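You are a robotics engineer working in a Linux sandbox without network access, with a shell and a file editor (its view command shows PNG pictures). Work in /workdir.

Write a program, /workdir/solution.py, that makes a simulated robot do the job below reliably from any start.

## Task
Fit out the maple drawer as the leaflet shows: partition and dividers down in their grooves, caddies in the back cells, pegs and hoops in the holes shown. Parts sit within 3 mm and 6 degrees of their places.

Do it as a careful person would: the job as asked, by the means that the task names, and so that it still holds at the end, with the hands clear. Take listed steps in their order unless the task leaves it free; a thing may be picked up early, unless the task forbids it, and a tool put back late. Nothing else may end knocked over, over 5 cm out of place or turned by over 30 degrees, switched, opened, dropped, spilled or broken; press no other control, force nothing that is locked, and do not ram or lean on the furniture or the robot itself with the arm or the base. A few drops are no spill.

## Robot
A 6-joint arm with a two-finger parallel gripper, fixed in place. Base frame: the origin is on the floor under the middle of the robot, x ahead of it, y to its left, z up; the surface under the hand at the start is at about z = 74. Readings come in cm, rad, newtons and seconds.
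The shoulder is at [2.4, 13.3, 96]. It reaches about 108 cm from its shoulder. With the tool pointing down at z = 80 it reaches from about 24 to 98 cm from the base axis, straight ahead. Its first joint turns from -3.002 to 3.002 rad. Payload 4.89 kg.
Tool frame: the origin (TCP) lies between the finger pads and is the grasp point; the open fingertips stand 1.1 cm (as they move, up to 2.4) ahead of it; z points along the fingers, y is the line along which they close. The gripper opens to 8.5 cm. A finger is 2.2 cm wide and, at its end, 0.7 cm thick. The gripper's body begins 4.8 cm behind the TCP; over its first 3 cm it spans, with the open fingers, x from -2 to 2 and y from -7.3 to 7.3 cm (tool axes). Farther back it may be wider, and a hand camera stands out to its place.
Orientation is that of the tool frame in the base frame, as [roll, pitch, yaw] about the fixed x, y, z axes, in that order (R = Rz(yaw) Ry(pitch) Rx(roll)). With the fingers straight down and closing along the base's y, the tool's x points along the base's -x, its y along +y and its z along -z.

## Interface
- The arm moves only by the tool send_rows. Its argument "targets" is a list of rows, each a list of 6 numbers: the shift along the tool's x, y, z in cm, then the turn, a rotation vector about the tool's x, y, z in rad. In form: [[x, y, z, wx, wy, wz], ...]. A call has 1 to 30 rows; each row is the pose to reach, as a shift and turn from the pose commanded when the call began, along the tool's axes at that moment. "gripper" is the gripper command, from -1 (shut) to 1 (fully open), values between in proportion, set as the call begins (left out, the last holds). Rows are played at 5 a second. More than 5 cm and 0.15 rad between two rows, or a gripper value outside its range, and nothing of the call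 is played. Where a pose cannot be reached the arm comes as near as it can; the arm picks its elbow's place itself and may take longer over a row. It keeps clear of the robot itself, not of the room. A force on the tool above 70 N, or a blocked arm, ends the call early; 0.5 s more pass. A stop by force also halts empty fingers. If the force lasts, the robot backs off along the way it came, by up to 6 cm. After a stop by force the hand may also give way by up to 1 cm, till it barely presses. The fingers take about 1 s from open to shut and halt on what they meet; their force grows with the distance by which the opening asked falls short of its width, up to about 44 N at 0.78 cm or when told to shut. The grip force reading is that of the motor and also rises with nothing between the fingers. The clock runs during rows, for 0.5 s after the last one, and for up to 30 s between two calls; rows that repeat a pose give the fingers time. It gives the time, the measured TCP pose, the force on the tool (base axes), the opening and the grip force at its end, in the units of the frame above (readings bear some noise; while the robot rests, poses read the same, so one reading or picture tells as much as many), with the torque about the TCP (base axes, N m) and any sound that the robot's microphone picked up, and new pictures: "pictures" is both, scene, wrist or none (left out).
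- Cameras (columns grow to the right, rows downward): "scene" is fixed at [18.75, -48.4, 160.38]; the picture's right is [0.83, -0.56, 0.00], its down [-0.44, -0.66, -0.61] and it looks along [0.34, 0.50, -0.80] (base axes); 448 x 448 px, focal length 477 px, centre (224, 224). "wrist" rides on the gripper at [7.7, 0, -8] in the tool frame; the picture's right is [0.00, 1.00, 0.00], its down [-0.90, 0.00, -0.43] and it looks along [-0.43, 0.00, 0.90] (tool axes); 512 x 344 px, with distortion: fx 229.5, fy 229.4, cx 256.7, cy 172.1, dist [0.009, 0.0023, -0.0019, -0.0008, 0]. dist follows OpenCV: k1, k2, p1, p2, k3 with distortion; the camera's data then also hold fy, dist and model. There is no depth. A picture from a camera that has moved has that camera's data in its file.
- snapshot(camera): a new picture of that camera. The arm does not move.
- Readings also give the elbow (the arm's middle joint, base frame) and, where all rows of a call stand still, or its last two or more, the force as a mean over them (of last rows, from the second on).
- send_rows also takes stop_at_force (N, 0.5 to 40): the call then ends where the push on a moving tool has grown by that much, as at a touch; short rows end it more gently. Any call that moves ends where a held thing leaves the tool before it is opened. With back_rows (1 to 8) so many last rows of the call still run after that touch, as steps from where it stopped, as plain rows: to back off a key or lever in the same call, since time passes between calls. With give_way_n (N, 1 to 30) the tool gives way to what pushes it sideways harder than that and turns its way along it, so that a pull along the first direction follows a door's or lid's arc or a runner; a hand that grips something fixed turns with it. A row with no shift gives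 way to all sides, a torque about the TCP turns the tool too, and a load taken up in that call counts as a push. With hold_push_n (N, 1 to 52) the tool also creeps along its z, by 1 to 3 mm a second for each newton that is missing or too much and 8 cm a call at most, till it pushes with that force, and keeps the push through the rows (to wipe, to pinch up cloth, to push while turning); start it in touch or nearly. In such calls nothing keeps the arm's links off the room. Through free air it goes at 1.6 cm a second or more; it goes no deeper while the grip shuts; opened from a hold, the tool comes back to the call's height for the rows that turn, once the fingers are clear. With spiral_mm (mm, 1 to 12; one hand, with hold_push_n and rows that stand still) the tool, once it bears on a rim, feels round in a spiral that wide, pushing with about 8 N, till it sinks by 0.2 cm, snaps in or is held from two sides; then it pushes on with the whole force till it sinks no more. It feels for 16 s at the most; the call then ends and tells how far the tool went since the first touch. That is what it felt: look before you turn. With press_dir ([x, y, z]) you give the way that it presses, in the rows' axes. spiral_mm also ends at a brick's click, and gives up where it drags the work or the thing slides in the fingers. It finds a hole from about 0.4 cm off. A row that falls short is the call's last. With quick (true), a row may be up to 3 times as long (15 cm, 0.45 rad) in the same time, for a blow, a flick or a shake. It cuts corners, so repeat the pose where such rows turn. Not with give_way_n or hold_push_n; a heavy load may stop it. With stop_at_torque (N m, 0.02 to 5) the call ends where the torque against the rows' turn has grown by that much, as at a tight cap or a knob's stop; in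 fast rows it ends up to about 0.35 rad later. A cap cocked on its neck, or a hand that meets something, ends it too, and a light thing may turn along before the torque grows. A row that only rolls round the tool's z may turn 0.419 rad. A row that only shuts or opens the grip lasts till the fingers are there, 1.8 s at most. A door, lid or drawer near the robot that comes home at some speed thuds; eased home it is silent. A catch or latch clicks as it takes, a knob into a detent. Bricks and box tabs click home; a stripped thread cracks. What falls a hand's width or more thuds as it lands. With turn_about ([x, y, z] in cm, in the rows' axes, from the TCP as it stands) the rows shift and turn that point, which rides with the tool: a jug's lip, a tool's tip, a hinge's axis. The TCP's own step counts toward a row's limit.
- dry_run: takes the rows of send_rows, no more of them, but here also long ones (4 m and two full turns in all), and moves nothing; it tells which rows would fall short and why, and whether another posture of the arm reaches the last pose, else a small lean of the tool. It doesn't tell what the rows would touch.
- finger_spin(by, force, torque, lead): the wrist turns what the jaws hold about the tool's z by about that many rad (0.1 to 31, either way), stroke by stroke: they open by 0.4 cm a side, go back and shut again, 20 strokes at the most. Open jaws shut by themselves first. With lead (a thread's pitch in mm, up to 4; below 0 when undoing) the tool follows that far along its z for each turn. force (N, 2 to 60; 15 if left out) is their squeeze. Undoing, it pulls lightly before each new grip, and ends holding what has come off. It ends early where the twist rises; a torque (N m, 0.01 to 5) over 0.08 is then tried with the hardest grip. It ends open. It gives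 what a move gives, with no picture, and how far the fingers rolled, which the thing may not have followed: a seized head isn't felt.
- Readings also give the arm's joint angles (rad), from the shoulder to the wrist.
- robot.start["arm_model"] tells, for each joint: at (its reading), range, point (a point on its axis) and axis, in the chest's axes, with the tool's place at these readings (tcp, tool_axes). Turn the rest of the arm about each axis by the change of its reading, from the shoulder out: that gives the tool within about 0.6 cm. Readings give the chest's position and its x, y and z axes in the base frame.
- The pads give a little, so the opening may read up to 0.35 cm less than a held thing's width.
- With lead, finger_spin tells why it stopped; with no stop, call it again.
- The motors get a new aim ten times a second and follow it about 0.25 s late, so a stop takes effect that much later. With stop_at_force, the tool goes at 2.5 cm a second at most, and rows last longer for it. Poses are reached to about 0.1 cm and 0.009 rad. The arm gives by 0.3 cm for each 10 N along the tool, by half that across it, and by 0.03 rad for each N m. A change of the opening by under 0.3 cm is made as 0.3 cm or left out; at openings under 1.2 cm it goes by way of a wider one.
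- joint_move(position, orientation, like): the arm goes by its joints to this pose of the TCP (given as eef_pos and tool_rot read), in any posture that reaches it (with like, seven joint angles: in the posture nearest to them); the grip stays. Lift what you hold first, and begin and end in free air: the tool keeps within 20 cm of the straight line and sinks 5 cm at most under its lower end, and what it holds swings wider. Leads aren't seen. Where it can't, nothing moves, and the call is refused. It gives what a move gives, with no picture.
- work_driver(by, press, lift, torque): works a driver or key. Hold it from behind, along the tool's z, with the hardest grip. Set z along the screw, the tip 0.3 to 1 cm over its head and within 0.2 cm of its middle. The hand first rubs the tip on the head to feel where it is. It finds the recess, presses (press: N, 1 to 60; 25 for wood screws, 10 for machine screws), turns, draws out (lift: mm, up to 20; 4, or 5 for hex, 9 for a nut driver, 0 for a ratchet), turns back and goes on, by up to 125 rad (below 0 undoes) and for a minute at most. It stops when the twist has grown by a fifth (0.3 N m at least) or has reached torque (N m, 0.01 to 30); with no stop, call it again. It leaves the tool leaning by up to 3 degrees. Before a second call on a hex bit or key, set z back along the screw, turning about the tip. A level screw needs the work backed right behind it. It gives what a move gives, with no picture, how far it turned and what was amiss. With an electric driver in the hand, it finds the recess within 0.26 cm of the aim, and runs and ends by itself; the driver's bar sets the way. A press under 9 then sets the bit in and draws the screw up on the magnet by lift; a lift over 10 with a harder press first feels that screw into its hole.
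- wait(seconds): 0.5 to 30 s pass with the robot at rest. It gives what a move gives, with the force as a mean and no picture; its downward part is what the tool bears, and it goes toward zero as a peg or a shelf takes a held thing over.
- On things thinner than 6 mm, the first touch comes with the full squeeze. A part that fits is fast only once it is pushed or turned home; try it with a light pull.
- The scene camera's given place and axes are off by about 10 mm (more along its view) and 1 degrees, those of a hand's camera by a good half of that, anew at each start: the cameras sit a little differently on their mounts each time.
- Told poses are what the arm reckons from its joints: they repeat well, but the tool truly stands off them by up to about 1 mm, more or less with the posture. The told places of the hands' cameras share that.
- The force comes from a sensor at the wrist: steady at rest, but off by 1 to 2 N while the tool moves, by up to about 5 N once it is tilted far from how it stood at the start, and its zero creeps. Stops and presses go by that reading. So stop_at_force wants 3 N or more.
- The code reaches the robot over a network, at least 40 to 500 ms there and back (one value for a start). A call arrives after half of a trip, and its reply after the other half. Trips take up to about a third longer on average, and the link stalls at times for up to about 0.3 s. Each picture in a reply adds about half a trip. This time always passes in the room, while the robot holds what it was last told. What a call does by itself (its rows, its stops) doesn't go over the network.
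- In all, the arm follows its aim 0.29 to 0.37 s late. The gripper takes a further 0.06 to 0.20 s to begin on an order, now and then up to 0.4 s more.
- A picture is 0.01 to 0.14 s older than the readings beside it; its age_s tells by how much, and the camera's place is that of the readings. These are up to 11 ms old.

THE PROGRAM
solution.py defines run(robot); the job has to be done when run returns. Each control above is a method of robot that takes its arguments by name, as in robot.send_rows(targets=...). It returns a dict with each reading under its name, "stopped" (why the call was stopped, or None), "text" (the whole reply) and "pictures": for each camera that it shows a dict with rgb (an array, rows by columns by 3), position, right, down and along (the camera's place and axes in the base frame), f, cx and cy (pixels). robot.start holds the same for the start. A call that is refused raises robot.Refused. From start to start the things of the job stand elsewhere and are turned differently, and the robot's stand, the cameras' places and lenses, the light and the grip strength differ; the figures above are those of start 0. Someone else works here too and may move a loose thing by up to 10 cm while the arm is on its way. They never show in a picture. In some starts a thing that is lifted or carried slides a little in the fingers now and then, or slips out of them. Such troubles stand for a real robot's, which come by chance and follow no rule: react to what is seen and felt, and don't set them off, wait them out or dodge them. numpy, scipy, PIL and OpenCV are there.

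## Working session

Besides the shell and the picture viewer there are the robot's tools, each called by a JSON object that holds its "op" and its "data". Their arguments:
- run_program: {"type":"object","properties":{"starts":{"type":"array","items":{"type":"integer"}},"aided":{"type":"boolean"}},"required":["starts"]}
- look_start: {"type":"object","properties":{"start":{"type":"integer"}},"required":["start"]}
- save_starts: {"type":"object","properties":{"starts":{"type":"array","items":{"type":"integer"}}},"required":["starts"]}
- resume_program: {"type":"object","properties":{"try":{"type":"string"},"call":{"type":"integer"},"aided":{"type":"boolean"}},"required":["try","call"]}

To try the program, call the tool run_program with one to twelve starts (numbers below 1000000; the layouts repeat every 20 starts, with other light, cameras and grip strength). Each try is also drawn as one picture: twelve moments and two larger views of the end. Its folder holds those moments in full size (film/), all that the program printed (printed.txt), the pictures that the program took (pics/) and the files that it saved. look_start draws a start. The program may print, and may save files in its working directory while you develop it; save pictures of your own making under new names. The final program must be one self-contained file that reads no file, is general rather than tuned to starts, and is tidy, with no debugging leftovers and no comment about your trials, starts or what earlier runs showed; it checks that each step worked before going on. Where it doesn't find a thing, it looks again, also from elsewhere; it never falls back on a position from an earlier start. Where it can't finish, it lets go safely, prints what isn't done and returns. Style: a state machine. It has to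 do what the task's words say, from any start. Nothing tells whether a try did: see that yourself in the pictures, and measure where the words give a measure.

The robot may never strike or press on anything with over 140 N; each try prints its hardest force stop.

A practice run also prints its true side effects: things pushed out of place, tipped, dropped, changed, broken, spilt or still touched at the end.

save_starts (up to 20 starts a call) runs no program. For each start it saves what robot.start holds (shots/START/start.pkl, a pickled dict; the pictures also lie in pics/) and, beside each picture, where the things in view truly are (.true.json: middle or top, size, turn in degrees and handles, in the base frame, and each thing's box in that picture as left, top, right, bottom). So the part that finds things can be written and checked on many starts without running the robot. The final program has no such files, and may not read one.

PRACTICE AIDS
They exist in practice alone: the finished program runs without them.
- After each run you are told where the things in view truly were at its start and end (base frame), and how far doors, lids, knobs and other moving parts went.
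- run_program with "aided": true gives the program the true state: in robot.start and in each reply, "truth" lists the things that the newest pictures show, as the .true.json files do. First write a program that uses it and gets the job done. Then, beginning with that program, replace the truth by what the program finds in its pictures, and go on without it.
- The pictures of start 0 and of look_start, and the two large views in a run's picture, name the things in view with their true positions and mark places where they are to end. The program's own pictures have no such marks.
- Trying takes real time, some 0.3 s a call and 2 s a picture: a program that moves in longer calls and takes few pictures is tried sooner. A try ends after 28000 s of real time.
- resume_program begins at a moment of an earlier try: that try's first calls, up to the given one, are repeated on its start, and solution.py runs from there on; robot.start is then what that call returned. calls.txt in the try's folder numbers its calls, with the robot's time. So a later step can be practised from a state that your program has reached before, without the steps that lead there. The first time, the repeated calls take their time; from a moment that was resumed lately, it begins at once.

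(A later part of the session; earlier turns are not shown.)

```bash
cd /workdir; cat src/h_plan.py src/d_fit.py src/c_camera.py
```

```text
# ------------------------------------------------------------------------------ planning

HOVER = 6.5
SIGHT = np.array([-0.3, 0.0, 0.954])
Plan = collections.namedtuple("Plan", "cost part grip pick opening")


class Obstacles:
    """The table and the things on it."""

    def __init__(self, things):
        self.solid = solid_of(things)
        self.skin = np.concatenate([pose(shape.skin) for shape, pose in things] + [np.zeros((1, 3))])

    def gap(self, shape, pose):
        """About how far a shape at this pose stays from everything."""
        points, skin = pose(shape.skin), pose.local(self.skin)
        skin = skin[(np.abs(skin - shape.middle) < shape.size / 2 + 1.5).all(1)]
        low = points[points[:, 2] < TABLE_Z + 11]
        near = self.solid.near(pose(shape.middle), norm(shape.size) / 2)
        return min(shape.solid.distance(skin).min(initial=9), near.distance(low).min(initial=9),
                   points[:, 2].min() - TABLE_Z)

    @staticmethod
    def cells(points):
        return tuple(np.clip(points[:, :2] + 100.5, 0, 259).astype(int).T)

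    def heights(self):
        heights = np.full((260, 260), TABLE_Z, np.float32)
        np.maximum.at(heights, self.cells(self.skin), self.skin[:, 2])
        return ndimage.maximum_filter(heights, 5)

    def rise(self, points):
        """How far these points have to go up to be over everything."""
        return (self.heights[self.cells(points)] - points[:, 2]).max()


class Planner:
    """Chooses grips and ways that the arm reaches and that keep clear of things."""

    def __init__(self, arm, world):
        self.arm, self.world = arm, world

    def strain(self, tool, lift):
        """How far the wrist has to roll for a pose of the tool; infinite if the arm cannot work there."""
        if not all(self.arm.reaches(pose) for pose in (tool, tool.backed(HOVER), tool.raised(lift))):
            return np.inf
        return 0.04 * self.arm.posture(tool)[1] ** 2

    def crowding(self, tool, widths, obstacles):
        """How near the hand comes to things at a pose and on its way there; infinite if it would touch."""
        gap = min(obstacles.gap(hand_shape(round(width, 1)), tool.backed(back))
                  for width, back in [(width, 0) for width in widths] + [(max(widths), 2), (max(widths), 5)])
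        wrist = self.arm.wrist_points(tool)
        if gap < 0.1 or min(obstacles.solid.distance(wrist).min(), wrist[:, 2].min() - TABLE_Z) < 7.5:
            return np.inf
        return 1.5 * max(1.2 - gap, 0) ** 2

    def best_tool(self, tools, widths, obstacles, lift, bound):
        """The cost and the pose of the best of these tool poses, if it costs less than the bound."""
        best = bound, None
        leans = np.arccos(np.clip([-tool.R[2, 2] for tool in tools], -1, 1))
        costs = 2 * leans ** 2 + 0.5 * leans + [0.08 * (3 - np.sum(tool.R * self.arm.aim.R)) for tool in tools]
        for index in np.argsort(costs):
            tool, cost = tools[index], costs[index]
            if cost < best[0] and leans[index] < 1.3:
                cost += self.strain(tool, lift)
                cost += self.crowding(tool, widths, obstacles) if cost < best[0] else 0
                best = (cost, tool) if cost < best[0] else best
        return best

    def place(self, part, hold, width, goals, obstacles=None, bound=np.inf):
        """The cost and the tool's pose for putting a part, held this way, on the best of the goals."""
        tools = [goal @ hold.inverse() for goal in goals]
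        obstacles = obstacles or Obstacles(self.world.things(part))
        return self.best_tool(tools, [width + 1], obstacles, part.kind.entry + 1, bound)

    def pick(self, part, goals):
        """The best plan for taking a part so that it can be put on one of the goals, or None."""
        best, obstacles = Plan(np.inf, *[None] * 4), Obstacles(self.world.things(part))
        turns = part.kind.turns if part.kind is PEGS else [Frame()]
        for grip, (spare, extra) in itertools.product(part.kind.grips, ((2.0, 0.0), (1.1, 0.8))):
            tools, opening = [part.pose @ way @ grip.tool for way in turns], grip.width + spare
            bound = best.cost - grip.cost - extra
            if bound <= 0 or part.shape.solid.distance(grip.tool(hand_shape(round(opening, 1)).skin)).min() < 0.15:
                continue
            taking, tool = self.best_tool(tools, [grip.width, opening], obstacles, 3, bound)
            if tool:
                putting, end = self.place(part, grip.tool.inverse(), grip.width, goals, obstacles, bound - taking)
                best = Plan(grip.cost + extra + taking + putting, part, grip, tool, opening) if end else best
        return best if best.part else None

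    def route(self, end, held=None):
        """Waypoints that take the hand, and a part in it, over everything to a pose."""
        start, obstacles = self.arm.aim, Obstacles(self.world.things(held))
        body = np.concatenate([hand_shape(width).skin for width in (0.0, 5.0)])
        if held:
            body = np.concatenate([body, self.arm.pose.local(held.pose(held.shape.skin))])
        height = min(start.p[2], end.p[2])
        for _ in range(4):
            over = [self.arm.drawn_in(pose.at_height(max(height, pose.p[2]))) for pose in (start, end)]
            path = [over[0]] + self.arm.between(*over, 2.0, 0.1)
            rises = [pose.p[2] + obstacles.rise(pose(body)) + 1.5 for pose in path]
            if all(rise < pose.p[2] + 0.3 for rise, pose in zip(rises, path)):
                break
            height = max(rises)
        return over

    def viewpoint(self, eye, target, yaw):
        """A pose of the tool that puts the camera at the eye, or as near as it gets, looking at the target."""
        inward = unit((self.arm.shoulder - eye) * [1, 1, 0])
        for way in range(0, 60, 2):
            place, axes = eye + way * inward, hand_axes(yaw)
            sight, wanted = axes @ SIGHT, unit(target - place)
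            axes = turn(unit(cross(sight, wanted)) * angle(sight, wanted)) @ axes
            pose = Frame(place - axes @ CAMERA_ON_TOOL, axes)
            if self.arm.reaches(pose, 1.5):
                return pose
        return None

def edge_strength(view, slopes, nx, ny):
    """How fast the colour changes along a normal, and how much that looks like an edge across it."""
    crossing = norm(slopes[..., :3] * nx + slopes[..., 3:6] * ny)
    running = norm(slopes[..., :3] * ny - slopes[..., 3:6] * nx)
    return crossing, np.maximum(crossing - 1.5 * running - view.grain, 0) / slopes[..., 6]


def edge_profile(view, pixels, normals, reach):
    """The edge strength at half-pixel steps along each point's normal."""
    steps = np.arange(-reach, reach + 0.1, 0.5)
    slopes = sample(view.slopes, pixels[:, None] + steps[:, None] * normals[:, None])
    return steps, *edge_strength(view, slopes, normals[:, :1, None], normals[:, 1:, None])


def seen_outline(view, shape, pose, screen):
    """The outline points that the view shows, in the shape's frame, with their pixels and normals."""
    eye = view.camera.p
    points, directions = shape.outline(pose.local(eye))
    world = pose(points)
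    pixels = view.project(world)
    along = view.project(pose(points + 0.05 * directions)) - pixels
    keep = view.shows(pixels) & (view.camera.local(world)[:, 2] > 3)
    keep &= norm(along) > 0.012 * view.focal[0] / norm(world - eye)
    keep[keep] = screen.first_hit(eye, world[keep]) >= 1
    return points[keep], pixels[keep], unit(along[keep])[:, ::-1] * [1, -1]


def edge_hits(views, shape, pose, screen):
    """For each outline point in each picture, from 0 to 1: how well it lies on an edge."""
    hits = []
    for view in views:
        _, pixels, normals = seen_outline(view, shape, pose, screen)
        steps, crossing, strength = edge_profile(view, pixels, normals, 2.0)
        peak = crossing.argmax(1)
        hits += list(np.minimum(strength[np.arange(len(peak)), peak] / 0.04, 1) * (np.abs(steps[peak]) < 1.2))
    return np.array(hits)


def edge_support(views, shape, pose, screen=Solid()):
    """The share of a shape's outline that lies on edges of the pictures."""
    hits = edge_hits(views, shape, pose, screen)
    return hits.sum() / max(len(hits), 25)


def fit_edges(views, shape, pose, spread, reaches=(6, 3, 2), screen=Solid(), expected=None):
    """Move a shape till its outline lies on the pictures' edges.

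    `spread` is how far it is likely to be from the expected pose, along and about its own axes.
    """
    expected, spread = expected or pose, np.maximum(spread, 1e-4)
    for reach in reaches:
        slopes, offsets, weights = [np.zeros((0, 6))], [[]], [[]]
        for view in views:
            points, pixels, normals = seen_outline(view, shape, pose, screen)
            steps, crossing, strength = edge_profile(view, pixels, normals, reach + 0.5)
            before, here, after = crossing[:, :-2], crossing[:, 1:-1], crossing[:, 2:]
            merit = np.sqrt(strength[:, 1:-1]) * ((here > before) & (here >= after))
            merit *= np.exp(-0.7 * (steps[1:-1] / reach) ** 2)
            best = np.arange(len(points)), merit.argmax(1)
            fraction = (before - after)[best] / np.minimum((before - 2 * here + after)[best], -1e-6)
            offsets.append(steps[1:-1][best[1]] + 0.25 * np.clip(fraction, -1, 1))
            weights.append(np.minimum(merit[best] ** 2 / 0.06, 1))
            slopes.append(np.stack([((view.project(pose.nudged(step)(points)) - pixels) * normals).sum(1) / 1e-3
                                    for step in 1e-3 * np.eye(6)], 1))
        slopes, offsets, weights = map(np.concatenate, (slopes, offsets, weights))
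        step, pull = np.zeros(6), pose.step_to(expected)
        for scale in np.geomspace(reach, max(0.5, reach / 4), 6):
            trust = weights / (1 + ((offsets - slopes @ step) / scale) ** 2) ** 2
            step = np.linalg.solve((slopes.T * trust) @ slopes + np.diag(spread ** -2),
                                   (slopes.T * trust) @ offsets + pull / spread ** 2)
        pose = pose.nudged(step)
    return pose


# ------------------------------------------------------------------------------ pictures

class Lens:
    """What is learnt about the hand camera: how it sits off its told pose, and how it sees maple."""

    def __init__(self):
        self.mount, self.maple = np.zeros(6), np.zeros(3, np.float32)


class View:
    """One picture of the hand camera."""

    def __init__(self, reply, lens):
        data = reply["pictures"]["wrist"]
        self.rgb = np.asarray(data["rgb"])
        self.lens = lens
        self.width = reply["width"]
        self.tool = tool_pose(reply)
        left, _, right = np.linalg.svd(np.array([data["right"], data["down"], data["along"]]).T)
        self.told = Frame(data["position"], left @ right)
        self.focal = np.array([data["f"], data.get("fy", data["f"])])
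        self.centre = np.array([data["cx"], data["cy"]])
        self.dist = np.array(data.get("dist", np.zeros(5)), float)
        self.size = np.array(self.rgb.shape[1::-1])

    @property
    def camera(self):
        return self.told.nudged(self.lens.mount)

    def distort(self, xy):
        k1, k2, p1, p2, k3 = self.dist
        x, y = xy[..., 0], xy[..., 1]
        r2 = np.minimum(x * x + y * y, 4.0)
        scale = 1 + r2 * (k1 + r2 * (k2 + r2 * k3))
        return np.stack([x * scale + 2 * p1 * x * y + p2 * (r2 + 2 * x * x),
                         y * scale + 2 * p2 * x * y + p1 * (r2 + 2 * y * y)], -1)

    def project(self, points):
        local = self.camera.local(points)
        return self.distort(local[..., :2] / np.maximum(local[..., 2:], 0.1)) * self.focal + self.centre

    def rays(self, pixels):
        """The directions of these pixels, scaled to a depth of one."""
        xy = seen = (np.asarray(pixels, float) - self.centre) / self.focal
        for _ in range(3):
            xy = xy + seen - self.distort(xy)
        return np.concatenate([xy, np.ones_like(xy[..., :1])], -1) @ self.camera.R.T

    def on_plane(self, pixels, z):
        rays, eye = self.rays(pixels), self.camera.p
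        return eye + rays * (z - eye[2]) / np.minimum(rays[..., 2:], -1e-3)

    def free(self):
        """Which pixels are not taken up by the fingers."""
        mask = np.ones(self.rgb.shape[:2], np.uint8)
        for corners in hand_shape(round(self.width, 1)).corners[4:]:
            hull = cv2.convexHull(np.round(self.project(self.tool(corners))).astype(np.int32))
            cv2.fillConvexPoly(mask, hull, 0)
        mask[[0, -1]] = mask[:, [0, -1]] = 0
        return cv2.erode(mask, np.ones((5, 5), np.uint8))

    def shows(self, pixels):
        return sample(self.free, pixels) > 0

    def slopes(self):
        """Per pixel: the colours' slopes to the right and downward, and the brightness around it."""
        smooth = cv2.GaussianBlur(self.rgb.astype(np.float32), (0, 0), 0.7)
        brightness = cv2.GaussianBlur(smooth.mean(2), (0, 0), 2.0) + 25
        return np.dstack([cv2.Sobel(smooth, -1, 1, 0) / 8, cv2.Sobel(smooth, -1, 0, 1) / 8, brightness])

    def spots(self):
        return dark_spots(self.rgb)

    def colours(self):
        """Per pixel, as logarithms: red over green, blue over green, and brightness."""
        red, green, blue = cv2.split(np.log(cv2.GaussianBlur(self.rgb.astype(np.float32), (0, 0), 1.0) + 6))
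        return np.dstack([red - green, blue - green, (red + green + blue) / 3])

    def grain(self):
        return float(np.percentile(norm(self.slopes[::3, ::3, :3]), 35))


def sample(image, pixels):
    """Values of an image at fractional pixels of any array shape."""
    flat = pixels.reshape(-1, 2).astype(np.float32)
    padded = np.concatenate([flat, np.zeros((-len(flat) % 1024, 2), np.float32)]).reshape(-1, 1024, 2)
    if not len(flat):
        return np.zeros(pixels.shape[:-1] + image.shape[2:], image.dtype)
    values = cv2.remap(image, padded, None, cv2.INTER_LINEAR, borderMode=cv2.BORDER_REPLICATE)
    return values.reshape((-1,) + image.shape[2:])[:len(flat)].reshape(pixels.shape[:-1] + image.shape[2:])


def dark_spots(rgb):
    """The centres of small dark spots on a lighter ground."""
    grey = rgb.astype(np.float32).mean(2)
    disc = cv2.getStructuringElement(cv2.MORPH_ELLIPSE, (21, 21))
    depth = 1 - grey / np.maximum(cv2.morphologyEx(cv2.GaussianBlur(grey, (0, 0), 1.0), cv2.MORPH_CLOSE, disc), 1)
    labels, _ = ndimage.label(depth > 0.25)
    spots = []
    for rows, columns in ndimage.find_objects(labels):
        top, bottom, left, right = rows.start - 2, rows.stop + 2, columns.start - 2, columns.stop + 2
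        if min(top, left) < 0 or bottom > grey.shape[0] or right > grey.shape[1] or max(bottom - top, right - left) > 26:
            continue
        patch = depth[top:bottom, left:right]
        weight = np.clip((patch - 0.15) / max(0.7 * patch.max() - 0.15, 0.05), 0, 1)
        if max(weight[0].max(), weight[-1].max(), weight[:, 0].max(), weight[:, -1].max()) > 0.3:
            continue
        ys, xs = np.mgrid[top:bottom, left:right]
        spots.append([np.average(xs, weights=weight), np.average(ys, weights=weight)])
    return np.array(spots).reshape(-1, 2)
```

```bash
cd /workdir; cat src/b2_shapes.py; cat dev/devlog.py dev/tail.py dev/mk.sh dev/ed.py
```

```text
# ------------------------------------------------------------------------------ shapes

def across(axis):
    """Two unit vectors at right angles to an axis and to each other."""
    first = unit(cross(axis, np.eye(3)[np.argmin(np.abs(axis))]))
    return first, cross(axis, first)


def spaced(start, end, gap, inset=0.0):
    """Points along a line, at most `gap` apart, that keep `inset` away from its ends."""
    start, end = np.array(start, float), np.array(end, float)
    length = norm(end - start)
    inset = min(inset, 0.3 * length)
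    count = int(np.ceil((length - 2 * inset) / gap)) + 1
    return start + np.linspace(inset, length - inset, max(count, 2))[:, None] * unit(end - start)


def scattered(points, count):
    """The indices of so many points that lie far apart."""
    chosen, gaps = [], norm(points - points.mean(0))
    for _ in range(count):
        chosen.append(gaps.argmax())
        gaps = np.minimum(gaps, norm(points - points[chosen[-1]]))
    return chosen


class Solid:
    """A union of convex pieces, each the common part of six slabs (normal, offset, half width)."""

    def __init__(self, slabs=np.zeros((0, 6, 5))):
        self.slabs = np.asarray(slabs, np.float32)

    def __add__(self, other):
        return Solid(np.concatenate([self.slabs, other.slabs]))

    def placed(self, pose):
        normals = self.slabs[..., :3] @ pose.R.T
        return Solid(np.dstack([normals, self.slabs[..., 3] + normals @ pose.p, self.slabs[..., 4]]))

    def heights(self, points):
        flat = np.reshape(points, (-1, 3)).astype(np.float32)
        normals = self.slabs[..., :3].transpose(1, 0, 2)
        return normals @ flat.T - self.slabs[..., 3].T[..., None]

    def gaps(self, points):
        """A lower bound of each piece's distance to each point; negative inside."""
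        return (np.abs(self.heights(points)) - self.slabs[..., 4].T[..., None]).max(0)

    def distance(self, points):
        return self.gaps(points).min(0, initial=99.0)

    def near(self, point, radius):
        return Solid(self.slabs[self.gaps(point)[:, 0] < radius])

    def first_hit(self, eye, points):
        """How far along the line from the eye to each point the solid is met; 1 is at the point."""
        start, hits = self.heights(eye), []
        for batch in np.array_split(points, 1 + len(points) * len(self.slabs) // 40000):
            slope = self.heights(batch) - start
            slope[np.abs(slope) < 1e-6] = 1e-6
            middle, half = -start / slope, (self.slabs[..., 4].T[..., None] - 0.03) / np.abs(slope)
            enter, leave = (middle - half).max(0), (middle + half).min(0)
            hits.append(np.where((enter < leave) & (enter > 0.03), enter, 9.0).min(0, initial=9.0))
        return np.concatenate(hits)


class Shape:
    """Boxes (low corner, high corner[, pose]) and rods (end, end, radius) that make one body."""

    def __init__(self, boxes=(), rods=(), gap=0.45, core=0.2):
        self.core = core
        slabs, edges, skin, self.rods, self.corners = [], [], [], [], []
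        for low, high, *pose in boxes:
            pose = pose[0] if pose else Frame()
            middle, half = pose(np.add(low, high) / 2), np.abs(np.subtract(high, low)) / 2
            slabs.append([[*n, n @ middle, h] for n, h in zip(pose.R.T, half)] * 2)
            self.corners.append(pose(list(itertools.product(*zip(low, high)))))
            for axis, signs in itertools.product(range(3), itertools.product((-1, 1), repeat=2)):
                along, first, second = np.roll(pose.R.T, -axis, 0)
                length, *sides = np.roll(half, -axis)
                first, second = first * signs[0], second * signs[1]
                corner = middle + first * sides[0] + second * sides[1]
                ends = corner - along * length, corner + along * length
                edges += [[point, along, first, second] for point in spaced(*ends, gap, 0.15)]
            ticks = [np.linspace(a, b, 2 + int(abs(b - a) / 1.3)) for a, b in zip(low, high)]
            grid = np.stack(np.meshgrid(*ticks), -1).reshape(-1, 3)
            skin += list(pose(grid[((grid == low) | (grid == high)).any(1)]))
        for start, end, radius in rods:
            start, end = np.array(start, float), np.array(end, float)
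            axis, middle = unit(end - start), (start + end) / 2
            first, second = across(axis)
            spokes = [first * np.cos(a) + second * np.sin(a) for a in np.arange(20) * np.pi / 10]
            slabs.append([[*axis, axis @ middle, norm(end - start) / 2]]
                         + [[*n, n @ middle, 0.97 * radius] for n in spokes[:10:2]])
            for centre, out in ((start, -axis), (end, axis)):
                edges += [[centre + radius * n, cross(axis, n), n, out] for n in spokes if radius > 0.5]
            skin += [p + radius * n for p in spaced(start, end, max(1.0, radius))
                     for n in spokes[::2 if radius > 0.5 else 5]]
            self.rods.append((spaced(start, end, gap, 0.2), axis, radius))
        self.solid = Solid(slabs)
        point, along, first, second = np.array(edges).transpose(1, 0, 2)
        sharp = ((self.solid.distance(point + 0.06 * (first - second)) > 0)
                 & (self.solid.distance(point + 0.06 * (second - first)) > 0))
        self.edges = point[sharp], along[sharp]
        self.skin = np.array(skin)
        self.middle, self.size = (self.skin.min(0) + self.skin.max(0)) / 2, np.ptp(self.skin, axis=0)

    def turned(self, axes):
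        """The pose that turns the shape about its middle."""
        return Frame(self.middle - axes @ self.middle, axes)

    def probes(self):
        """A few points deeper in the shape than its core, and a few on its edges and wires with their directions."""
        random = np.random.default_rng(0)
        cloud = self.middle + self.size * random.uniform(-0.5, 0.5, (6000, 3))
        wires = [(line, np.tile(axis, (len(line), 1))) for line, axis, radius in self.rods if radius < 0.5]
        points, directions = map(np.concatenate, zip(self.edges, *wires))
        chosen = scattered(points, 40)
        inner = cloud[self.solid.distance(cloud) < -self.core]
        return inner[scattered(inner, 20)], points[chosen], directions[chosen]

    def outline(self, eye):
        """Points on the edges and contours seen from the eye, and their directions."""
        points, directions = [self.edges[0]], [self.edges[1]]
        for line, axis, radius in self.rods:
            ray = cross(axis, cross(eye - line[0], axis))
            lean = min(radius / max(norm(ray), 1e-6), 1.0)
            for side in (-1, 1):
                points.append(line + radius * (side * np.sqrt(1 - lean ** 2) * cross(axis, unit(ray))
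                                               + lean * unit(ray)))
                directions.append(np.tile(axis, (len(line), 1)))
        points, directions = np.concatenate(points), np.concatenate(directions)
        seen = self.solid.first_hit(eye, points) >= 1
        return points[seen], directions[seen]


def blocks(xs, ys, zs):
    """Boxes for all combinations of the spans (from, to, from, to, ...) along the three axes."""
    spans = [list(zip(cuts[::2], cuts[1::2])) for cuts in (xs, ys, zs)]
    return [tuple(zip(*box)) for box in itertools.product(*spans)]


def mirrored(*cuts):
    return [-cut for cut in cuts[::-1]] + list(cuts)


def strut(start, end, half_x, half_width):
    """A box between two points (y, z) of the tool's closing plane."""
    (y0, z0), (y1, z1) = start, end
    pose = Frame([0, y0, z0], turn([np.arctan2(z1 - z0, y1 - y0), 0, 0]))
    return (-half_x, -0.3, -half_width), (half_x, np.hypot(y1 - y0, z1 - z0) + 0.3, half_width), pose


@functools.lru_cache(None)
def hand_shape(width):
    """The gripper, the camera and the wrist in the tool frame."""
    tip, half = tip_reach(width), width / 2
    boxes = [((7.0, -1.8, -12.0), (10.4, 1.8, -8.0)), ((3.0, -0.9, -13.5), (8.0, 0.9, -10.0)),
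             ((-5.9, -2.0, -12.0), (-3.0, 2.0, -7.4)), ((-2.0, -3.7, -8.0), (2.0, 3.7, -4.8))]
    for side in (-1, 1):
        joint, knuckle = (side * (half + 2.5), tip - 5.1), (side * (5.5 + 0.085 * width), -6.3 - 0.28 * width)
        boxes += [((-1.1, side * half, tip - 3.8), (1.1, side * (half + 0.72), tip)),
                  strut((side * (half + 0.7), tip - 2.7), joint, 1.1, 0.55), strut(joint, knuckle, 1.4, 0.65),
                  strut((side * (half + 0.8), tip - 4.4), (side * 1.3, -7.7), 2.0, 0.7)]
    return Shape(boxes, [((0, 0, -7.3), (0, 0, -19), 4.0), ((0, 0, -19), (0, 0, -29), 5.0)], gap=9.0)


# Each part's frame has its origin in the middle of its top or handle, z up.
PARTITION = Shape(blocks(mirrored(13), (-0.59, 0.2), (-6, 0)) + blocks(mirrored(3.93, 4.87, 13), (0.2, 0.59), (-6, 0)))
LONG_DIVIDER = Shape(blocks(mirrored(13), mirrored(0.4), (-5.6, -2.8))
                     + blocks(mirrored(3.93, 4.87, 13), mirrored(0.4), (-2.8, 0)))
CROSS_DIVIDER = Shape(blocks(mirrored(9.8), mirrored(0.4), (-2.8, 0))
                      + blocks(mirrored(2.73, 3.67, 9.8), mirrored(0.4), (-5.6, -2.8)))
CADDY = Shape(blocks(mirrored(2.63), mirrored(3.38, 3.63), (-7.4, -3.6))
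              + blocks(mirrored(2.38, 2.63), mirrored(3.63), (-7.4, -3.6))
              + blocks(mirrored(2.63), mirrored(3.63), (-7.4, -7.1))
              + blocks(mirrored(2.35), mirrored(0.2), (-7.2, -1.75))
              + blocks(mirrored(1.7), mirrored(0.53), (-1.75, -0.05)), gap=0.35, core=0.06)
HOOP = Shape(rods=[((-2.2, 0, 0), (2.2, 0, 0), 0.73)] + [
    ((s * a[0], 0, a[1]), (s * b[0], 0, b[1]), radius) for s in (-1, 1) for a, b, radius in (
        ((2.2, 0), (5.2, 0), 0.3), ((5.2, 0), (6.08, -0.37), 0.3), ((6.08, -0.37), (6.45, -1.25), 0.3),
        ((6.45, -1.25), (6.45, -6.97), 0.3), ((6.45, -6.97), (6.45, -7.22), 0.76),
        ((6.45, -7.22), (6.45, -8.12), 0.3))], gap=0.35, core=0.35)
PEG = Shape(rods=[((0, 0, -0.42), (0, 0, -6.56), 0.98), ((0, 0, -6.56), (0, 0, -7.5), 0.3)], gap=0.3, core=0.35)

DRAWER = Shape(blocks(mirrored(13.21), (-8.96, 29.75), (-2.2, -1)) + blocks(mirrored(12.51), (-8.96, 8.98), (-1, 0))
               + blocks(mirrored(14.01), (-10.45, -8.96, 29.75, 30.54), (-2.2, 5.08))
               + blocks(mirrored(13.21, 14.01), (-8.96, 29.75), (-2.2, 5.08))
               + blocks(mirrored(12.51, 13.21), (-8.96, 9.01, 10.28, 16.06, 16.94, 22.46, 23.34, 29.07), (-1, 5.08))
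               + blocks(mirrored(3.96, 4.83, 13.21), (29.07, 29.75), (-1, 5.08))
               + blocks((-15.82, -14.01), (-11.39, 31.49), (-2.2, 6.22)), gap=0.8)
HOLES = np.array([(4.0 * (row - 2.5), 4.3 * (column - 1.5), 0) for row in range(6) for column in range(4)])
RACK = Shape(blocks(mirrored(8.5), mirrored(10.4), (0, 0.8))
             + blocks(mirrored(6.1, 7.9), mirrored(0.57, 3.63, 4.77, 7.83, 8.97, 10.4), (0.8, 2.3)), gap=0.8)
HOOP_BOARD = Shape(blocks(mirrored(9.8), mirrored(9.8), (0, 1.5)), gap=0.8)
LEAFLET = Shape([((0, -21, 0), (0.2, 21, 30.3), Frame(R=turn([0, np.pi / 6, 0])))], gap=1.5, core=0.04)


# ---- development only
np.set_printoptions(precision=2, suppress=True, linewidth=250)
LOG = None
TRUTH = {}
def log(*a):
    global LOG
    LOG = LOG or open("log.txt", "w")
    print(*a, file=LOG, flush=True)
def nm(part):
    return {PARTITIONS: "partition", LONGS: "long", CROSSES: "cross", CADDIES: "caddy", HOOPS: "hoop", PEGS: "peg", FIXTURES[0]: "leaflet", FIXTURES[1]: "board"}[part.kind]
def set_truth(reply):
    T = reply.get("truth", [])
    T = T["things"] if isinstance(T, dict) else T
    for t in T:
        TRUTH[(t["name"], tuple(t["centre"]))] = reply["clock"]
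def terr(part, pose):
    p = pose(part.shape.middle)
    c = [(np.array(k[1]), t) for k, t in TRUTH.items() if nm(part) in k[0]]
    return p - min(c, key=lambda e: norm(e[0] - p) - 0.01 * e[1])[0] if c else np.zeros(3)


# ---- development only
import pickle, time, traceback
class Recorder:
    def __init__(s, robot):
        s._r = robot; s.start = robot.start; s.Refused = robot.Refused; s.tag = ""; s.n = -1
        s.f = open("calls.pks", "wb"); s.put("start", {}, robot.start)
    def put(s, name, kw, r):
        s.n += 1; pickle.dump((name, kw, r, s.tag), s.f); s.f.flush()
    def __getattr__(s, name):
        f = getattr(s._r, name)
        def call(**kw):
            try:
                r = f(**kw)
            except Exception as e:
                s.put(name, kw, {"refused": str(e)}); raise
            s.put(name, kw, r); return r
        return call
_run = run
def run(robot):
    try:
        _run(Recorder(robot))
    except Exception:
        print(traceback.format_exc()[-900:])
#!/bin/bash
# mk.sh dev|final [extra dev files]
cd /workdir; F="src/a_base.py src/b_arm.py src/b2_shapes.py src/c_camera.py src/d_fit.py src/e_drawer.py src/f_search.py src/g_world.py src/h_plan.py src/i_job.py"
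m=$1; shift
if [ $m = dev ]; then cat $F dev/devlog.py "$@" dev/tail.py > solution.py; else cat $F | grep -v '#dev$' > solution.py; fi
python -c "compile(open('solution.py').read(),'s','exec')"; wc -l solution.py
def sub(f,*pairs):
    f='/workdir/src/'+f+'.py' if '/' not in f else f
    s=open(f).read()
    for a,b in pairs:
        assert s.count(a)==1,(f,a,s.count(a))
        s=s.replace(a,b)
    open(f,'w').write(s)
def cut(f,a,b,new):
    f='/workdir/src/'+f+'.py' if '/' not in f else f
    s=open(f).read(); assert s.count(a)==1,(a,s.count(a)); i=s.index(a); j=s.index(b,i+1) if b else len(s)
    open(f,'w').write(s[:i]+new+s[j:])
```

```bash
cd /workdir; cat src/e_drawer.py src/f_search.py; cat dev/lib.py dev/fake.py dev/rec.py; ls runs runs/012_start61; cat runs/012_start61/log.txt | cut -c1-220 | head -80
```

```text
# ------------------------------------------------------------------------------ finding the drawer

TABLE_Z, PEGBOARD_Z = 74.0, 76.22
Match = collections.namedtuple("Match", "view holes pixels")


def match_holes(view, drawer, gate):
    """The holes that have a dark spot within the gate, and the pixels of those spots."""
    gaps, nearest = cKDTree(view.on_plane(view.spots, PEGBOARD_Z)).query(drawer(HOLES))
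    return Match(view, HOLES[gaps < gate], view.spots[nearest[gaps < gate]])


def fit_holes(matches, drawer, lens=None):
    """Fit the drawer to its holes, and with a lens the camera's mount too."""
    start = np.r_[drawer.p[:2], drawer.yaw, lens.mount if lens else []]

    def misfit(x):
        if lens:
            lens.mount = x[3:].copy()
        pose = level(x[0], x[1], PEGBOARD_Z, x[2])
        errors = [(view.project(pose(holes)) - pixels).ravel() for view, holes, pixels in matches]
        return np.concatenate(errors + [0.2 * (x - start)])

    best = least_squares(misfit, start, loss="soft_l1", f_scale=0.3).x
    misfit(best)
    return level(best[0], best[1], PEGBOARD_Z, best[2])


def grid_guesses(view, most=10):
    """Ways to lay the hole grid over a picture's dark spots, the best first, each as pose and match."""
    spots = view.on_plane(view.spots, PEGBOARD_Z)
    tree, guesses, distinct = cKDTree(spots), [], []
    for first, second in tree.query_pairs(4.6):
        step = spots[second] - spots[first]
        yaw = np.arctan2(step[1], step[0])
        grid = HOLES @ spin(yaw).T * max(norm(step), 3.4) / 4.0
        for origin, gaps, nearest in zip(spots[first] - grid, *tree.query((spots[first] - grid)[:, None] + grid)):
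            if np.sum(gaps < 0.7) >= 6:
                guesses.append((level(*origin, yaw), Match(view, HOLES[gaps < 0.7], view.spots[nearest[gaps < 0.7]])))
    for pose, match in sorted(guesses, key=lambda guess: -len(guess[1].holes)):
        if len(distinct) < most and all(norm(other.p - pose.p) > 2 for other, _ in distinct):
            distinct.append((fit_holes([match], pose), match))
    return distinct


def whole_grids(views):
    """The guesses with so many holes that the grid fits in one place only."""
    return [(pose, match) for view in views for pose, match in grid_guesses(view, 1) if len(match.holes) > 20]


def best_drawer(views, guesses, screen=Solid()):
    """Among the guesses, each either way round, the one whose rim the pictures show; or None."""
    guesses = [guess @ level(0, 0, 0, yaw) for guess in guesses for yaw in (0, np.pi)]
    support = [edge_support(views, DRAWER, guess, screen) for guess in guesses]
    return guesses[np.argmax(support)] if max(support, default=0) > 0.5 else None


def calibrate(views, lens):
    """Learn the lens from several views of the empty pegboard. Gives the drawer's pose, or None."""
    grids = whole_grids(views)
    if len(grids) < 3:
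        return None
    drawer = grids[-1][0]
    matches = [match._replace(holes=match.holes * np.sign(pose.R[:, 0] @ drawer.R[:, 0])) for pose, match in grids]
    for gate in (0.8, 0.4, 0.4):
        drawer = fit_holes(matches, drawer, lens)
        matches = [match_holes(view, drawer, gate) for view in views]
    between = drawer(HOLES[HOLES[:, 0] < 9] + [2, 0, 0])
    lens.maple = np.median([sample(match.view.colours, match.view.project(between)) for _, match in grids], (0, 1))
    return best_drawer(views, [drawer])


# ------------------------------------------------------------------------------ finding things

TABLE_COLOUR = (-0.27, 0.08, -0.45), (0.05, 0.045, 0.3)
RANDOM = np.random.default_rng(1)
QUARTER_TURNS = [turn(np.pi / 2 * np.array(steps)) for steps in
                 ((0, 0, 0), (1, 0, 0), (-1, 0, 0), (0, 1, 0), (0, -1, 0), (2, 0, 0))]
HALF_TURNS = [np.eye(3)] + [turn(np.pi * axis) for axis in np.eye(3)[::-1]]


class Clues:
    """What one picture holds beyond the known things: how far it sees, and where its other edges are."""

    def __init__(self, view, things):
        self.view, self.camera = view, view.camera
        screen, eye = sum((shape.solid.placed(pose) for shape, pose in things), Solid()), view.camera.p
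        pixels = np.stack(np.meshgrid(*[np.arange(1.5, side, 4) for side in view.size]), -1)
        depth = 100 * screen.first_hit(eye, eye + 100 * view.rays(pixels).reshape(-1, 3))
        self.depth = cv2.resize(depth.reshape(pixels.shape[:2]), view.size, interpolation=cv2.INTER_NEAREST) * view.free
        known = np.zeros_like(view.free)
        for shape, pose in things:
            _, pixels, normals = seen_outline(view, shape, pose, screen)
            for step in range(-4, 5):
                known[self.cells(pixels + step * normals[:, ::-1] * [1, -1])] = 1
        fresh = view.free > cv2.dilate(known, np.ones((3, 3), np.uint8))
        self.edge_gaps = np.array([self.gaps_to_edges(slant, fresh) for slant in np.arange(8) * np.pi / 8])

    def cells(self, pixels):
        columns, rows = np.moveaxis(np.clip(pixels + 0.5, 0, self.view.size - 1).astype(np.int32), -1, 0)
        return rows, columns

    def gaps_to_edges(self, slant, fresh):
        """Each pixel's distance, in quarter pixels, to an edge that runs at this angle."""
        normal = np.float32([-np.sin(slant), np.cos(slant)])
        crossing, strength = edge_strength(self.view, self.view.slopes, *normal)
        sides = [cv2.warpAffine(crossing, np.c_[np.eye(2), side * normal], self.view.size) for side in (-1, 1)]
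        strength = strength * fresh * (crossing >= np.maximum(*sides))
        gaps = [cv2.distanceTransform(np.uint8(strength < least), cv2.DIST_L2, 3) + extra
                for least, extra in ((0.03, 0), (0.012, 1))]
        return np.uint8(np.minimum(4 * np.minimum(*gaps), 255))

    def locate(self, points):
        """The pixels of points, their depths, and whether they would be seen."""
        local = (points - np.float32(self.camera.p)) @ np.float32(self.camera.R)
        depth = np.maximum(local[..., 2], 1)
        pixels = self.view.distort(local[..., :2] / depth[..., None]) * np.float32(self.view.focal)
        cells = self.cells(pixels + np.float32(self.view.centre))
        return local, cells, (depth > 3) & (depth < self.depth[cells] + 0.3)

    def colour_votes(self, likeness, points):
        _, cells, seen = self.locate(points)
        return likeness[cells] * seen

    def edge_votes(self, points, directions, slack):
        local, cells, seen = self.locate(points)
        way = directions @ np.float32(self.camera.R)
        way = way[..., :2] * local[..., 2:] - local[..., :2] * way[..., 2:]
        sector = np.int32(np.arctan2(way[..., 1], way[..., 0]) * (8 / np.pi) + 8.5) % 8
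        reach = 4 * (1.2 + slack * self.view.focal[0] / np.maximum(local[..., 2], 3))
        return (np.maximum(1 - self.edge_gaps[(sector, *cells)] / reach, 0) - 0.3) * seen


def likeness(view, colour):
    """Per pixel, from -1 to 1: how like it is to a colour, given as mean and spread beside maple."""
    mean, spread = np.float32(colour)
    return np.clip(1.3 - (((view.colours - view.lens.maple - mean) / spread) ** 2).sum(2) / 5, -1, 1)


class Search:
    """Looks for things of one kind in several pictures, by scoring and improving many guessed poses."""

    def __init__(self, clues, kind, fallen=False):
        self.clues, self.kind, self.shape, self.fallen = clues, kind, kind.shape, fallen
        self.likeness = [np.float16(likeness(clue.view, kind.colour)) for clue in clues]
        self.news = [np.where((clue.depth < 100) & (like > 0), 0.5 * like, like) for clue, like in zip(clues, self.likeness)]
        inner, edge, self.directions = map(np.float32, self.shape.probes)
        self.inner, self.edge = inner - np.float32(self.shape.middle), edge - np.float32(self.shape.middle)

    def scores(self, middles, axes, slack):
        total = np.zeros(len(middles))
        for batch in np.array_split(np.arange(len(middles)), 1 + len(middles) // 3000):
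            back, place = np.float32(axes[batch]).transpose(0, 2, 1), np.float32(middles[batch, None])
            inner, edge, directions = self.inner @ back + place, self.edge @ back + place, self.directions @ back
            for clue, colour in zip(self.clues, self.news):
                votes = clue.colour_votes(colour, inner)
                near = votes.any(1)
                total[batch[near]] += (votes[near].mean(1, dtype=float)
                                       + 2 * clue.edge_votes(edge[near], directions[near], slack).mean(1))
        return total

    def colour_share(self, pose):
        """From -1 to 1: how well the pictures have the shape's colour where it would be."""
        inner = np.float32(pose(self.shape.probes[0]))
        votes = np.float64([clue.colour_votes(colour, inner) for clue, colour in zip(self.clues, self.likeness)])
        return votes.sum() / max(np.count_nonzero(votes), 1)

    def guesses(self, cloud, count):
        """Poses that put the shape on those points of the cloud where the pictures agree on its colour."""
        votes = sum(clue.colour_votes(colour, cloud) for clue, colour in zip(self.clues, self.news))
        chance = np.clip(np.float64(votes) - 0.5, 1e-3, 2) ** 2
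        seeds = cloud[RANDOM.choice(len(cloud), count, p=chance / chance.sum())]
        stances = np.array(QUARTER_TURNS if self.fallen else [axes for axes, _ in self.kind.stances])
        stance = RANDOM.integers(len(stances), size=count)
        tilts = RANDOM.normal(size=(count, 3)) * RANDOM.choice([0.03, 0.2, 0.6], (count, 1)) * self.fallen
        axes = (Rotation.from_rotvec(RANDOM.uniform(-np.pi, np.pi, (count, 1)) * UP)
                * Rotation.from_rotvec(tilts)).as_matrix() @ stances[stance]
        middles = seeds - np.einsum("nij,nj->ni", axes, RANDOM.choice(self.inner, count))
        if not self.fallen:
            middles[:, 2] = np.array([TABLE_Z + rise - ((self.shape.skin - self.shape.middle) @ turned[2]).min()
                                      for turned, rise in self.kind.stances])[stance]
        return middles, axes

    def improved(self, middles, axes, slack, brood=12):
        """Each pose, or the best of some slightly different ones."""
        steps = RANDOM.normal(size=(len(middles), brood, 6)) * slack * (np.arange(brood) / brood)[:, None]
        steps[..., 3:] /= (norm(self.shape.size * (1 - np.eye(3))) / 3 if self.fallen else max(self.shape.size) / 3)
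        steps *= 1 if self.fallen else [1, 1, 0, 0, 0, 1]
        turns = Rotation.from_rotvec(steps[..., 3:].reshape(-1, 3)).as_matrix().reshape(-1, brood, 3, 3)
        middles, axes = middles[:, None] + steps[..., :3], axes[:, None] @ turns if self.fallen else turns @ axes[:, None]
        scores = self.scores(middles.reshape(-1, 3), axes.reshape(-1, 3, 3), slack).reshape(-1, brood)
        best = np.arange(len(scores)), scores.argmax(1)
        return middles[best], axes[best], scores[best]

    def distinct(self, middles, axes, scores, count):
        """The best poses that differ from each other."""
        spans, kept = axes.transpose(0, 2, 1) * self.shape.size[:, None] / 2, []
        for index in np.argsort(-scores)[:20 * count]:
            swings = np.minimum(norm(spans[kept] - spans[index]), norm(spans[kept] + spans[index])).max(1)
            if len(kept) < count and np.maximum(norm(middles[kept] - middles[index]), swings).min(initial=99) > 1.4:
                kept.append(index)
        return middles[kept], axes[kept]

    def candidates(self, cloud):
        middles, axes = self.guesses(np.float32(cloud), 30000 if self.fallen else 14000)
        middles, axes = self.distinct(middles, axes, self.scores(middles, axes, 1.3), 200)
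        for slack, count in ((1.3, 150), (1.0, 100), (0.7, 60), (0.5, 30), (0.3, 20), (0.2, 12)):
            for _ in range(4 if self.fallen else 2):
                middles, axes, scores = self.improved(middles, axes, slack)
            middles, axes = self.distinct(middles, axes, scores, count)
        return [Frame(middle - turned @ self.shape.middle, turned) for middle, turned in zip(middles, axes)]


def table_outline(views):
    """The convex outline of the green table top."""
    cloud = np.stack(np.meshgrid(np.arange(0.0, 140), np.arange(-90.0, 90), [TABLE_Z]), -1)[:, :, 0]
    votes = 0
    for view in views:
        pixels = view.project(cloud)
        votes = votes + sample(likeness(view, TABLE_COLOUR), pixels) * view.shows(pixels)
    return Delaunay(cloud[ndimage.binary_opening(votes > 0.7, np.ones((4, 4)))][::7, :2])
import sys,glob,os,warnings; sys.path[:0]=['/workdir/dev']
from rec import load
for _f in ('a_base','b_arm','b2_shapes','c_camera','d_fit','e_drawer','f_search','g_world','h_plan','i_job'):
    if os.path.exists(f'/workdir/src/{_f}.py'): exec(compile(open(f'/workdir/src/{_f}.py').read(),_f+'.py','exec'))
exec(open('/workdir/dev/devlog.py').read()); LOG=sys.stdout
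np.set_printoptions(precision=2,suppress=True,linewidth=200)
H24=np.array([[(i-2.5)*4.0,(1.5-j)*4.3,0] for i in range(6) for j in range(4)])
def calib(C):
    mount=np.zeros(6); b=[t for t in C[1][2]['truth'] if 'drawer' in t['name']][0]
    D=level(*b["centre"][:2],76.2,np.radians(b["yaw"]+90))@level(1.9,-10.05,0)
    idx=[i for i in range(45) if C[i][2].get('pictures') and C[i][3]=='partition:carry']
    V=[View(C[i][2],mount) for i in [1,2,3,4,5,6]+idx[:1]]; S=[dark_spots(v.rgb) for v in V]
    for gate in (1.6,.5,.4):
        G=D(H24); obs=[]
        for v,sp in zip(V,S):
            d=norm(G[:,None]-v.on_plane(sp[:,:2],D.p[2])[None]); m=np.where(d.min(1)<gate)[0]; obs.append((m,sp[d.argmin(1)[m],:2]))
        def res(x):
            mount[:]=x[4:]; G=level(*x[:4])(H24); return np.concatenate([(v.project(G[m])-h).ravel() for v,(m,h) in zip(V,obs)])
        x=least_squares(res,np.r_[D.p,D.yaw,mount],loss='soft_l1',f_scale=.3).x; res(x); D=level(*x[:4])
    return mount,D
def overlay(v,items,sc=2,box=None,screen=None,mask=False,text='',gain=1):
    im=np.clip(v.rgb[:,:,::-1]*float(gain),0,255).astype(np.uint8)
    im=cv2.resize(im,None,fx=sc,fy=sc,interpolation=cv2.INTER_CUBIC)
    if mask:
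        cs,_=cv2.findContours(cv2.resize(v.free,None,fx=sc,fy=sc,interpolation=0),cv2.RETR_LIST,cv2.CHAIN_APPROX_NONE); cv2.drawContours(im,cs,-1,(255,0,255),1)
    for k,(sh,p) in enumerate(items):
        _,px,_=seen_outline(v,sh,p,screen or Solid())
        for q in px: cv2.circle(im,tuple(np.round(((q+.5)*sc-.5)*8).astype(int).tolist()),8,[(0,255,0),(0,255,255),(255,255,0)][k%3],-1,cv2.LINE_AA,3)
    if box is not None:
        x,y,w,h=[int(b*sc) for b in box]; im=cv2.copyMakeBorder(im,h,h,w,w,0)[y+h:y+2*h,x+w:x+2*w].copy()
    cv2.putText(im,text,(3,14),0,.45,(0,255,255),1)
    return im
def sheet(ims,cols,name='/workdir/dev/t.png'):
    ims=list(ims)
    while len(ims)%cols: ims.append(ims[0]*0)
    cv2.imwrite(name,np.vstack([np.hstack(ims[i:i+cols]) for i in range(0,len(ims),cols)]))
def tpose(t):
    n=t['name']; y=np.radians(t['yaw']); c=t['centre']
    if 'peg' in n and t['tilt']>45: return Frame(c,spin(y+np.pi/2)@turn([0,np.pi/2,0]))@Frame([0,0,3.75])
    return level(c[0],c[1],t['foot_top_z'][1]-0.72*('hoop' in n),y)
def tshape(t):
    n=t['name']
    for k,s in (('partition',PARTITION),('long',LONG_DIVIDER),('cross',CROSS_DIVIDER),('caddy',CADDY),('hoop',HOOP),('peg',PEG)):
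        if k in n: return s
# replays a recorded try's replies into the current program (for checking it offline)
import sys,os; sys.path[:0]=['/workdir/dev']
from lib import *
C=load(sys.argv[1])
class R:
    class Refused(Exception): pass
    def __init__(s): s.start=C[0][2]; s.n=0
    def __getattr__(s,name):
        def call(**kw):
            s.n+=1
            if s.n>=len(C) or C[s.n][0]!=name: print('DIVERGED at',s.n,name); sys.exit()
            return C[s.n][2]
        return call
run(R())
import pickle,glob,os
def load(key):
    run=key if os.path.isdir(key) else sorted(glob.glob(f'/workdir/runs/*{key}*'))[-1]
    if os.path.exists(run+'/calls.pkl'): return pickle.load(open(run+'/calls.pkl','rb'))
    f=open(run+'/calls.pks','rb'); out=[]
    while True:
        try: out.append(pickle.load(f))
        except Exception: return out
runs:
002_start1
003_start0
004_start0
005_start100
005_start101
005_start102
005_start103
005_start104
005_start105
005_start106
005_start107
005_start108
005_start109
006_start0
007_start21
008_start28
008_start29
008_start30
008_start31
008_start32
008_start33
008_start34
008_start35
008_start36
008_start37
008_start38
008_start39
009_start40
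009_start41
009_start42
009_start43
009_start44
009_start45
009_start46
009_start47
009_start48
009_start49
010_start50
010_start51
010_start52
010_start53
010_start54
010_start55
010_start56
010_start57
010_start58
010_start59
011_start61
012_start61

runs/012_start61:
calls.pks
calls.txt
film
film.png
log.txt
pics
printed.txt
solution.py
   0.0 survey  [ 55.    10.75 102.17] w 8.52
  mount [ 0.02 -0.23  0.02  0.01  0.01 -0.  ] drawer [53.43  4.97 76.22] -0.0017350721141886133
   drawer edges [-0.01 -0.    1.12] sup 0.88 [24, 18, 19, 0, 0, 0, 0, 20, 24]
   holes-edges [ 0.01 -0.   -1.15]
  find leaflet False 0.81,0.58/0.0 0.53,0.63/0.0 0.42,0.65/0.0
  find board False 0.88,0.71/0.0 0.88,0.67/0.0 0.49,0.52/0.0 0.48,0.55/0.0
  find partition False 0.80,0.71/0.1 0.54,0.46/1.8 0.50,0.44/4.6 0.54,0.30/7.9
  find long False 0.82,0.71/0.1 0.67,0.76/0.1 0.44,0.67/2.8 0.48,0.50/4.7
  find long False 0.73,0.76/0.1 0.47,0.67/2.8 0.41,0.62/7.3 0.45,0.52/5.6
  find cross False 0.83,0.56/0.1 0.67,0.77/0.1 0.57,0.37/2.4 0.54,0.40/3.0
  find cross False 0.80,0.77/0.1 0.54,0.54/4.0 0.52,0.27/6.8 0.45,0.33/4.2
  find caddy False 0.73,0.78/0.1 0.71,0.73/0.2 0.68,0.78/0.2 0.37,0.46/1.4
  find caddy False 0.71,0.73/0.2 0.68,0.78/0.2 0.37,0.46/1.4 0.38,0.32/1.6
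  find caddy False 0.68,0.78/0.2 0.36,0.25/95.0
  find hoop False 0.74,0.93/0.1 0.64,0.96/0.1 0.64,0.93/0.1
  find hoop False 0.64,0.96/0.1 0.65,0.93/0.1
  find hoop False 0.65,0.93/0.1
  find peg False 0.85,0.93/0.2 0.83,0.86/0.2 0.80,0.91/0.2 0.80,0.87/0.2
  find peg False 0.83,0.86/0.2 0.80,0.91/0.2 0.80,0.87/0.2
  find peg False 0.85,0.87/0.2 0.80,0.91/0.2
  find peg False 0.80,0.91/0.2
  52.5 choose  [54.84 -2.1  90.77] w 8.52
  52.5 approach partition [54.84 -2.1  90.77] w 8.52
   plan cost 0.30 grip [ 0.    0.   -0.02] lean 0.00 open 3.2 roll 0.51
   track partition sup 0.89 n 137 step [-0.02  0.02 -0.  ] 0.001 err [-0.08  0.05 -0.09]
  78.9 grasp partition [52.43 41.1  87.21] w 3.15
   at pick [-0.01  0.06  0.03 -3.15 -0.92  0.9 ] 
   track partition sup 0.87 n 90 step [ 0.03 -0.01 -0.  ] 0.002 err [-0.04  0.04 -0.09]
   closed 1.2 step [-0.04  0.05  0.04 -0.   -0.   -0.  ]
  86.6 carry partition [52.41 41.09 80.73] w 1.2
  91.5 align partition [53.44 14.57 89.92] w 1.2
   held partition sup 0.91/0.91 step [ 0.01  0.08 -0.   -0.27  0.66 -0.1 ] [ 0.07  0.08 -0.1   1.12 11.48  0.5 ] err [-0.03  0.04 -0.1 ]
   drawer edges [-0.   -0.    0.77] sup 0.90 [23]
   holes-edges [ 0.01  0.   -0.47]
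   off [-0.02 -0.03 -1.78] [ 3.32 -1.73  0.02]
   held partition sup 0.95/0.92 step [ 0.01 -0.03 -0.   -0.2   0.67  1.92] [ 0.07 -0.03 -0.07  1.15 12.58  2.13] err [-0.04  0.01 -0.1 ]
   drawer edges [-0.01  0.    0.43] sup 0.93 [22]
   holes-edges [ 0.    0.   -0.58]
   off [-0.03  0.1   0.02] [ 1.12 -3.39  1.79]
  94.0 insert partition [53.45 14.47 88.12] w 1.2
   down -0.10 [0.07 0.01] [-0.1  0.3  2.6] [-0.02, 0.23, 0.04] stopped in row 16: the force on the tool changed b
 100.1 centre partition [53.49 14.58 81.14] w 1.2
   held partition sup 0.84/0.84 step [ 0.02 -0.01 -0.    0.04  0.34  2.13] [ 0.1  -0.01 -0.12  1.71 14.56  1.46] err [-0.11  0.01 -0.07]
   drawer edges [0. 0. 0.] sup 0.00 [13]
 100.1 release partition [53.49 14.58 81.14] w 1.2
   drawer edges [0.   0.   0.99] sup 0.91 [22]
   holes-edges [ 0.01  0.01 -0.92]
   track partition sup 0.82 n 135 step [ 0.03 -0.   -0.  ] 0.002 err [-0.12  0.02  0.02]
   placed [ 0.03 -0.   -0.  ] 0.0023090361553968204
 105.0 choose partition [53.48 14.56 88.65] w 2.13
 105.0 approach long divider [53.48 14.56 88.65] w 2.13
   plan cost 0.27 grip [ 0.    0.   -0.01] lean 0.00 open 2.8 roll 0.57
   track long sup 0.92 n 148 step [-0.08  0.01  0.  ] 0.001 err [-0.12  0.04 -0.06]
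 109.6 grasp long divider [52.53 45.36 86.78] w 2.73
   at pick [ 0.03  0.01 -0.03 -0.99  0.13  0.34] 
   track long sup 0.90 n 100 step [-0.01  0.03 -0.  ] 0.000 err [-0.13  0.07 -0.06]
   closed 0.81 step [ 0.04  0.04 -0.03 -0.    0.    0.  ]
 117.3 carry long divider [52.41 45.32 80.3 ] w 0.81
 122.2 align long divider [53.57 21.46 89.49] w 0.81
   held long sup 0.79/0.82 step [0.01 0.08 0.   0.15 0.14 2.2 ] [-0.06  0.08  0.11  1.07  4.47  2.3 ] err [-0.08  0.04 -0.08]
   drawer edges [0.02 0.01 1.09] sup 0.95 [20]
   holes-edges [-0.01 -0.04 -0.66]
   off [-0.06 -0.09 -1.8 ] [ 1.74 -2.68  2.66]
   held long sup 0.77/0.73 step [-0.   -0.01  0.    0.18 -0.18  0.63] [-0.06 -0.01  0.08  1.29  7.69  0.72] err [-0.07  0.   -0.05]
   drawer edges [-0.04  0.02 -0.53] sup 0.97 [20]
   holes-edges [ 0.03 -0.01  1.15]
   off [-0.09  0.06  0.07] [ 1.93 -2.49  1.91]
 124.6 insert long divider [53.58 21.33 87.62] w 0.81
   down -0.08 [0.11 0.03] [ 0.  -0.1  0. ] [0.02, -0.02, 0.03] stopped in row 16: the force on the tool changed b
 130.7 centre long divider [53.6  21.42 80.71] w 0.81
   held long sup 0.80/0.81 step [ 0.01 -0.02  0.    0.09  0.38 -0.36] [-0.05 -0.02  0.05  0.65 14.06 -0.35] err [-0.15  0.07 -0.06]
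   drawer edges [-0.01  0.02 -0.32] sup 0.94 [4]
   centre [ 0.1  -0.01 -0.08]
   held long sup 0.81/0.80 step [-0.   -0.    0.    0.02  0.36  0.46] [-0.07 -0.    0.06  0.59 12.93  0.38] err [-0.17  0.07 -0.06]
   drawer edges [ 0.    0.02 -0.54] sup 0.93 [4]
   centre [ 0.07 -0.03 -0.08]
   held long sup 0.83/0.85 step [ 0.    0.    0.    0.1   0.4  -0.11] [-0.04  0.    0.07  0.93 10.16 -0.03] err [-0.16  0.02 -0.02]
   drawer edges [ 0.01 -0.    0.43] sup 0.92 [4]
   centre [ 0.09  0.02 -0.04]
   held long sup 0.82/0.86 step [-0.03 -0.02 -0.    0.05 -0.28 -0.79] [-0.08 -0.02  0.03  0.53  8.08 -0.86] err [-0.15  0.04 -0.01]
```

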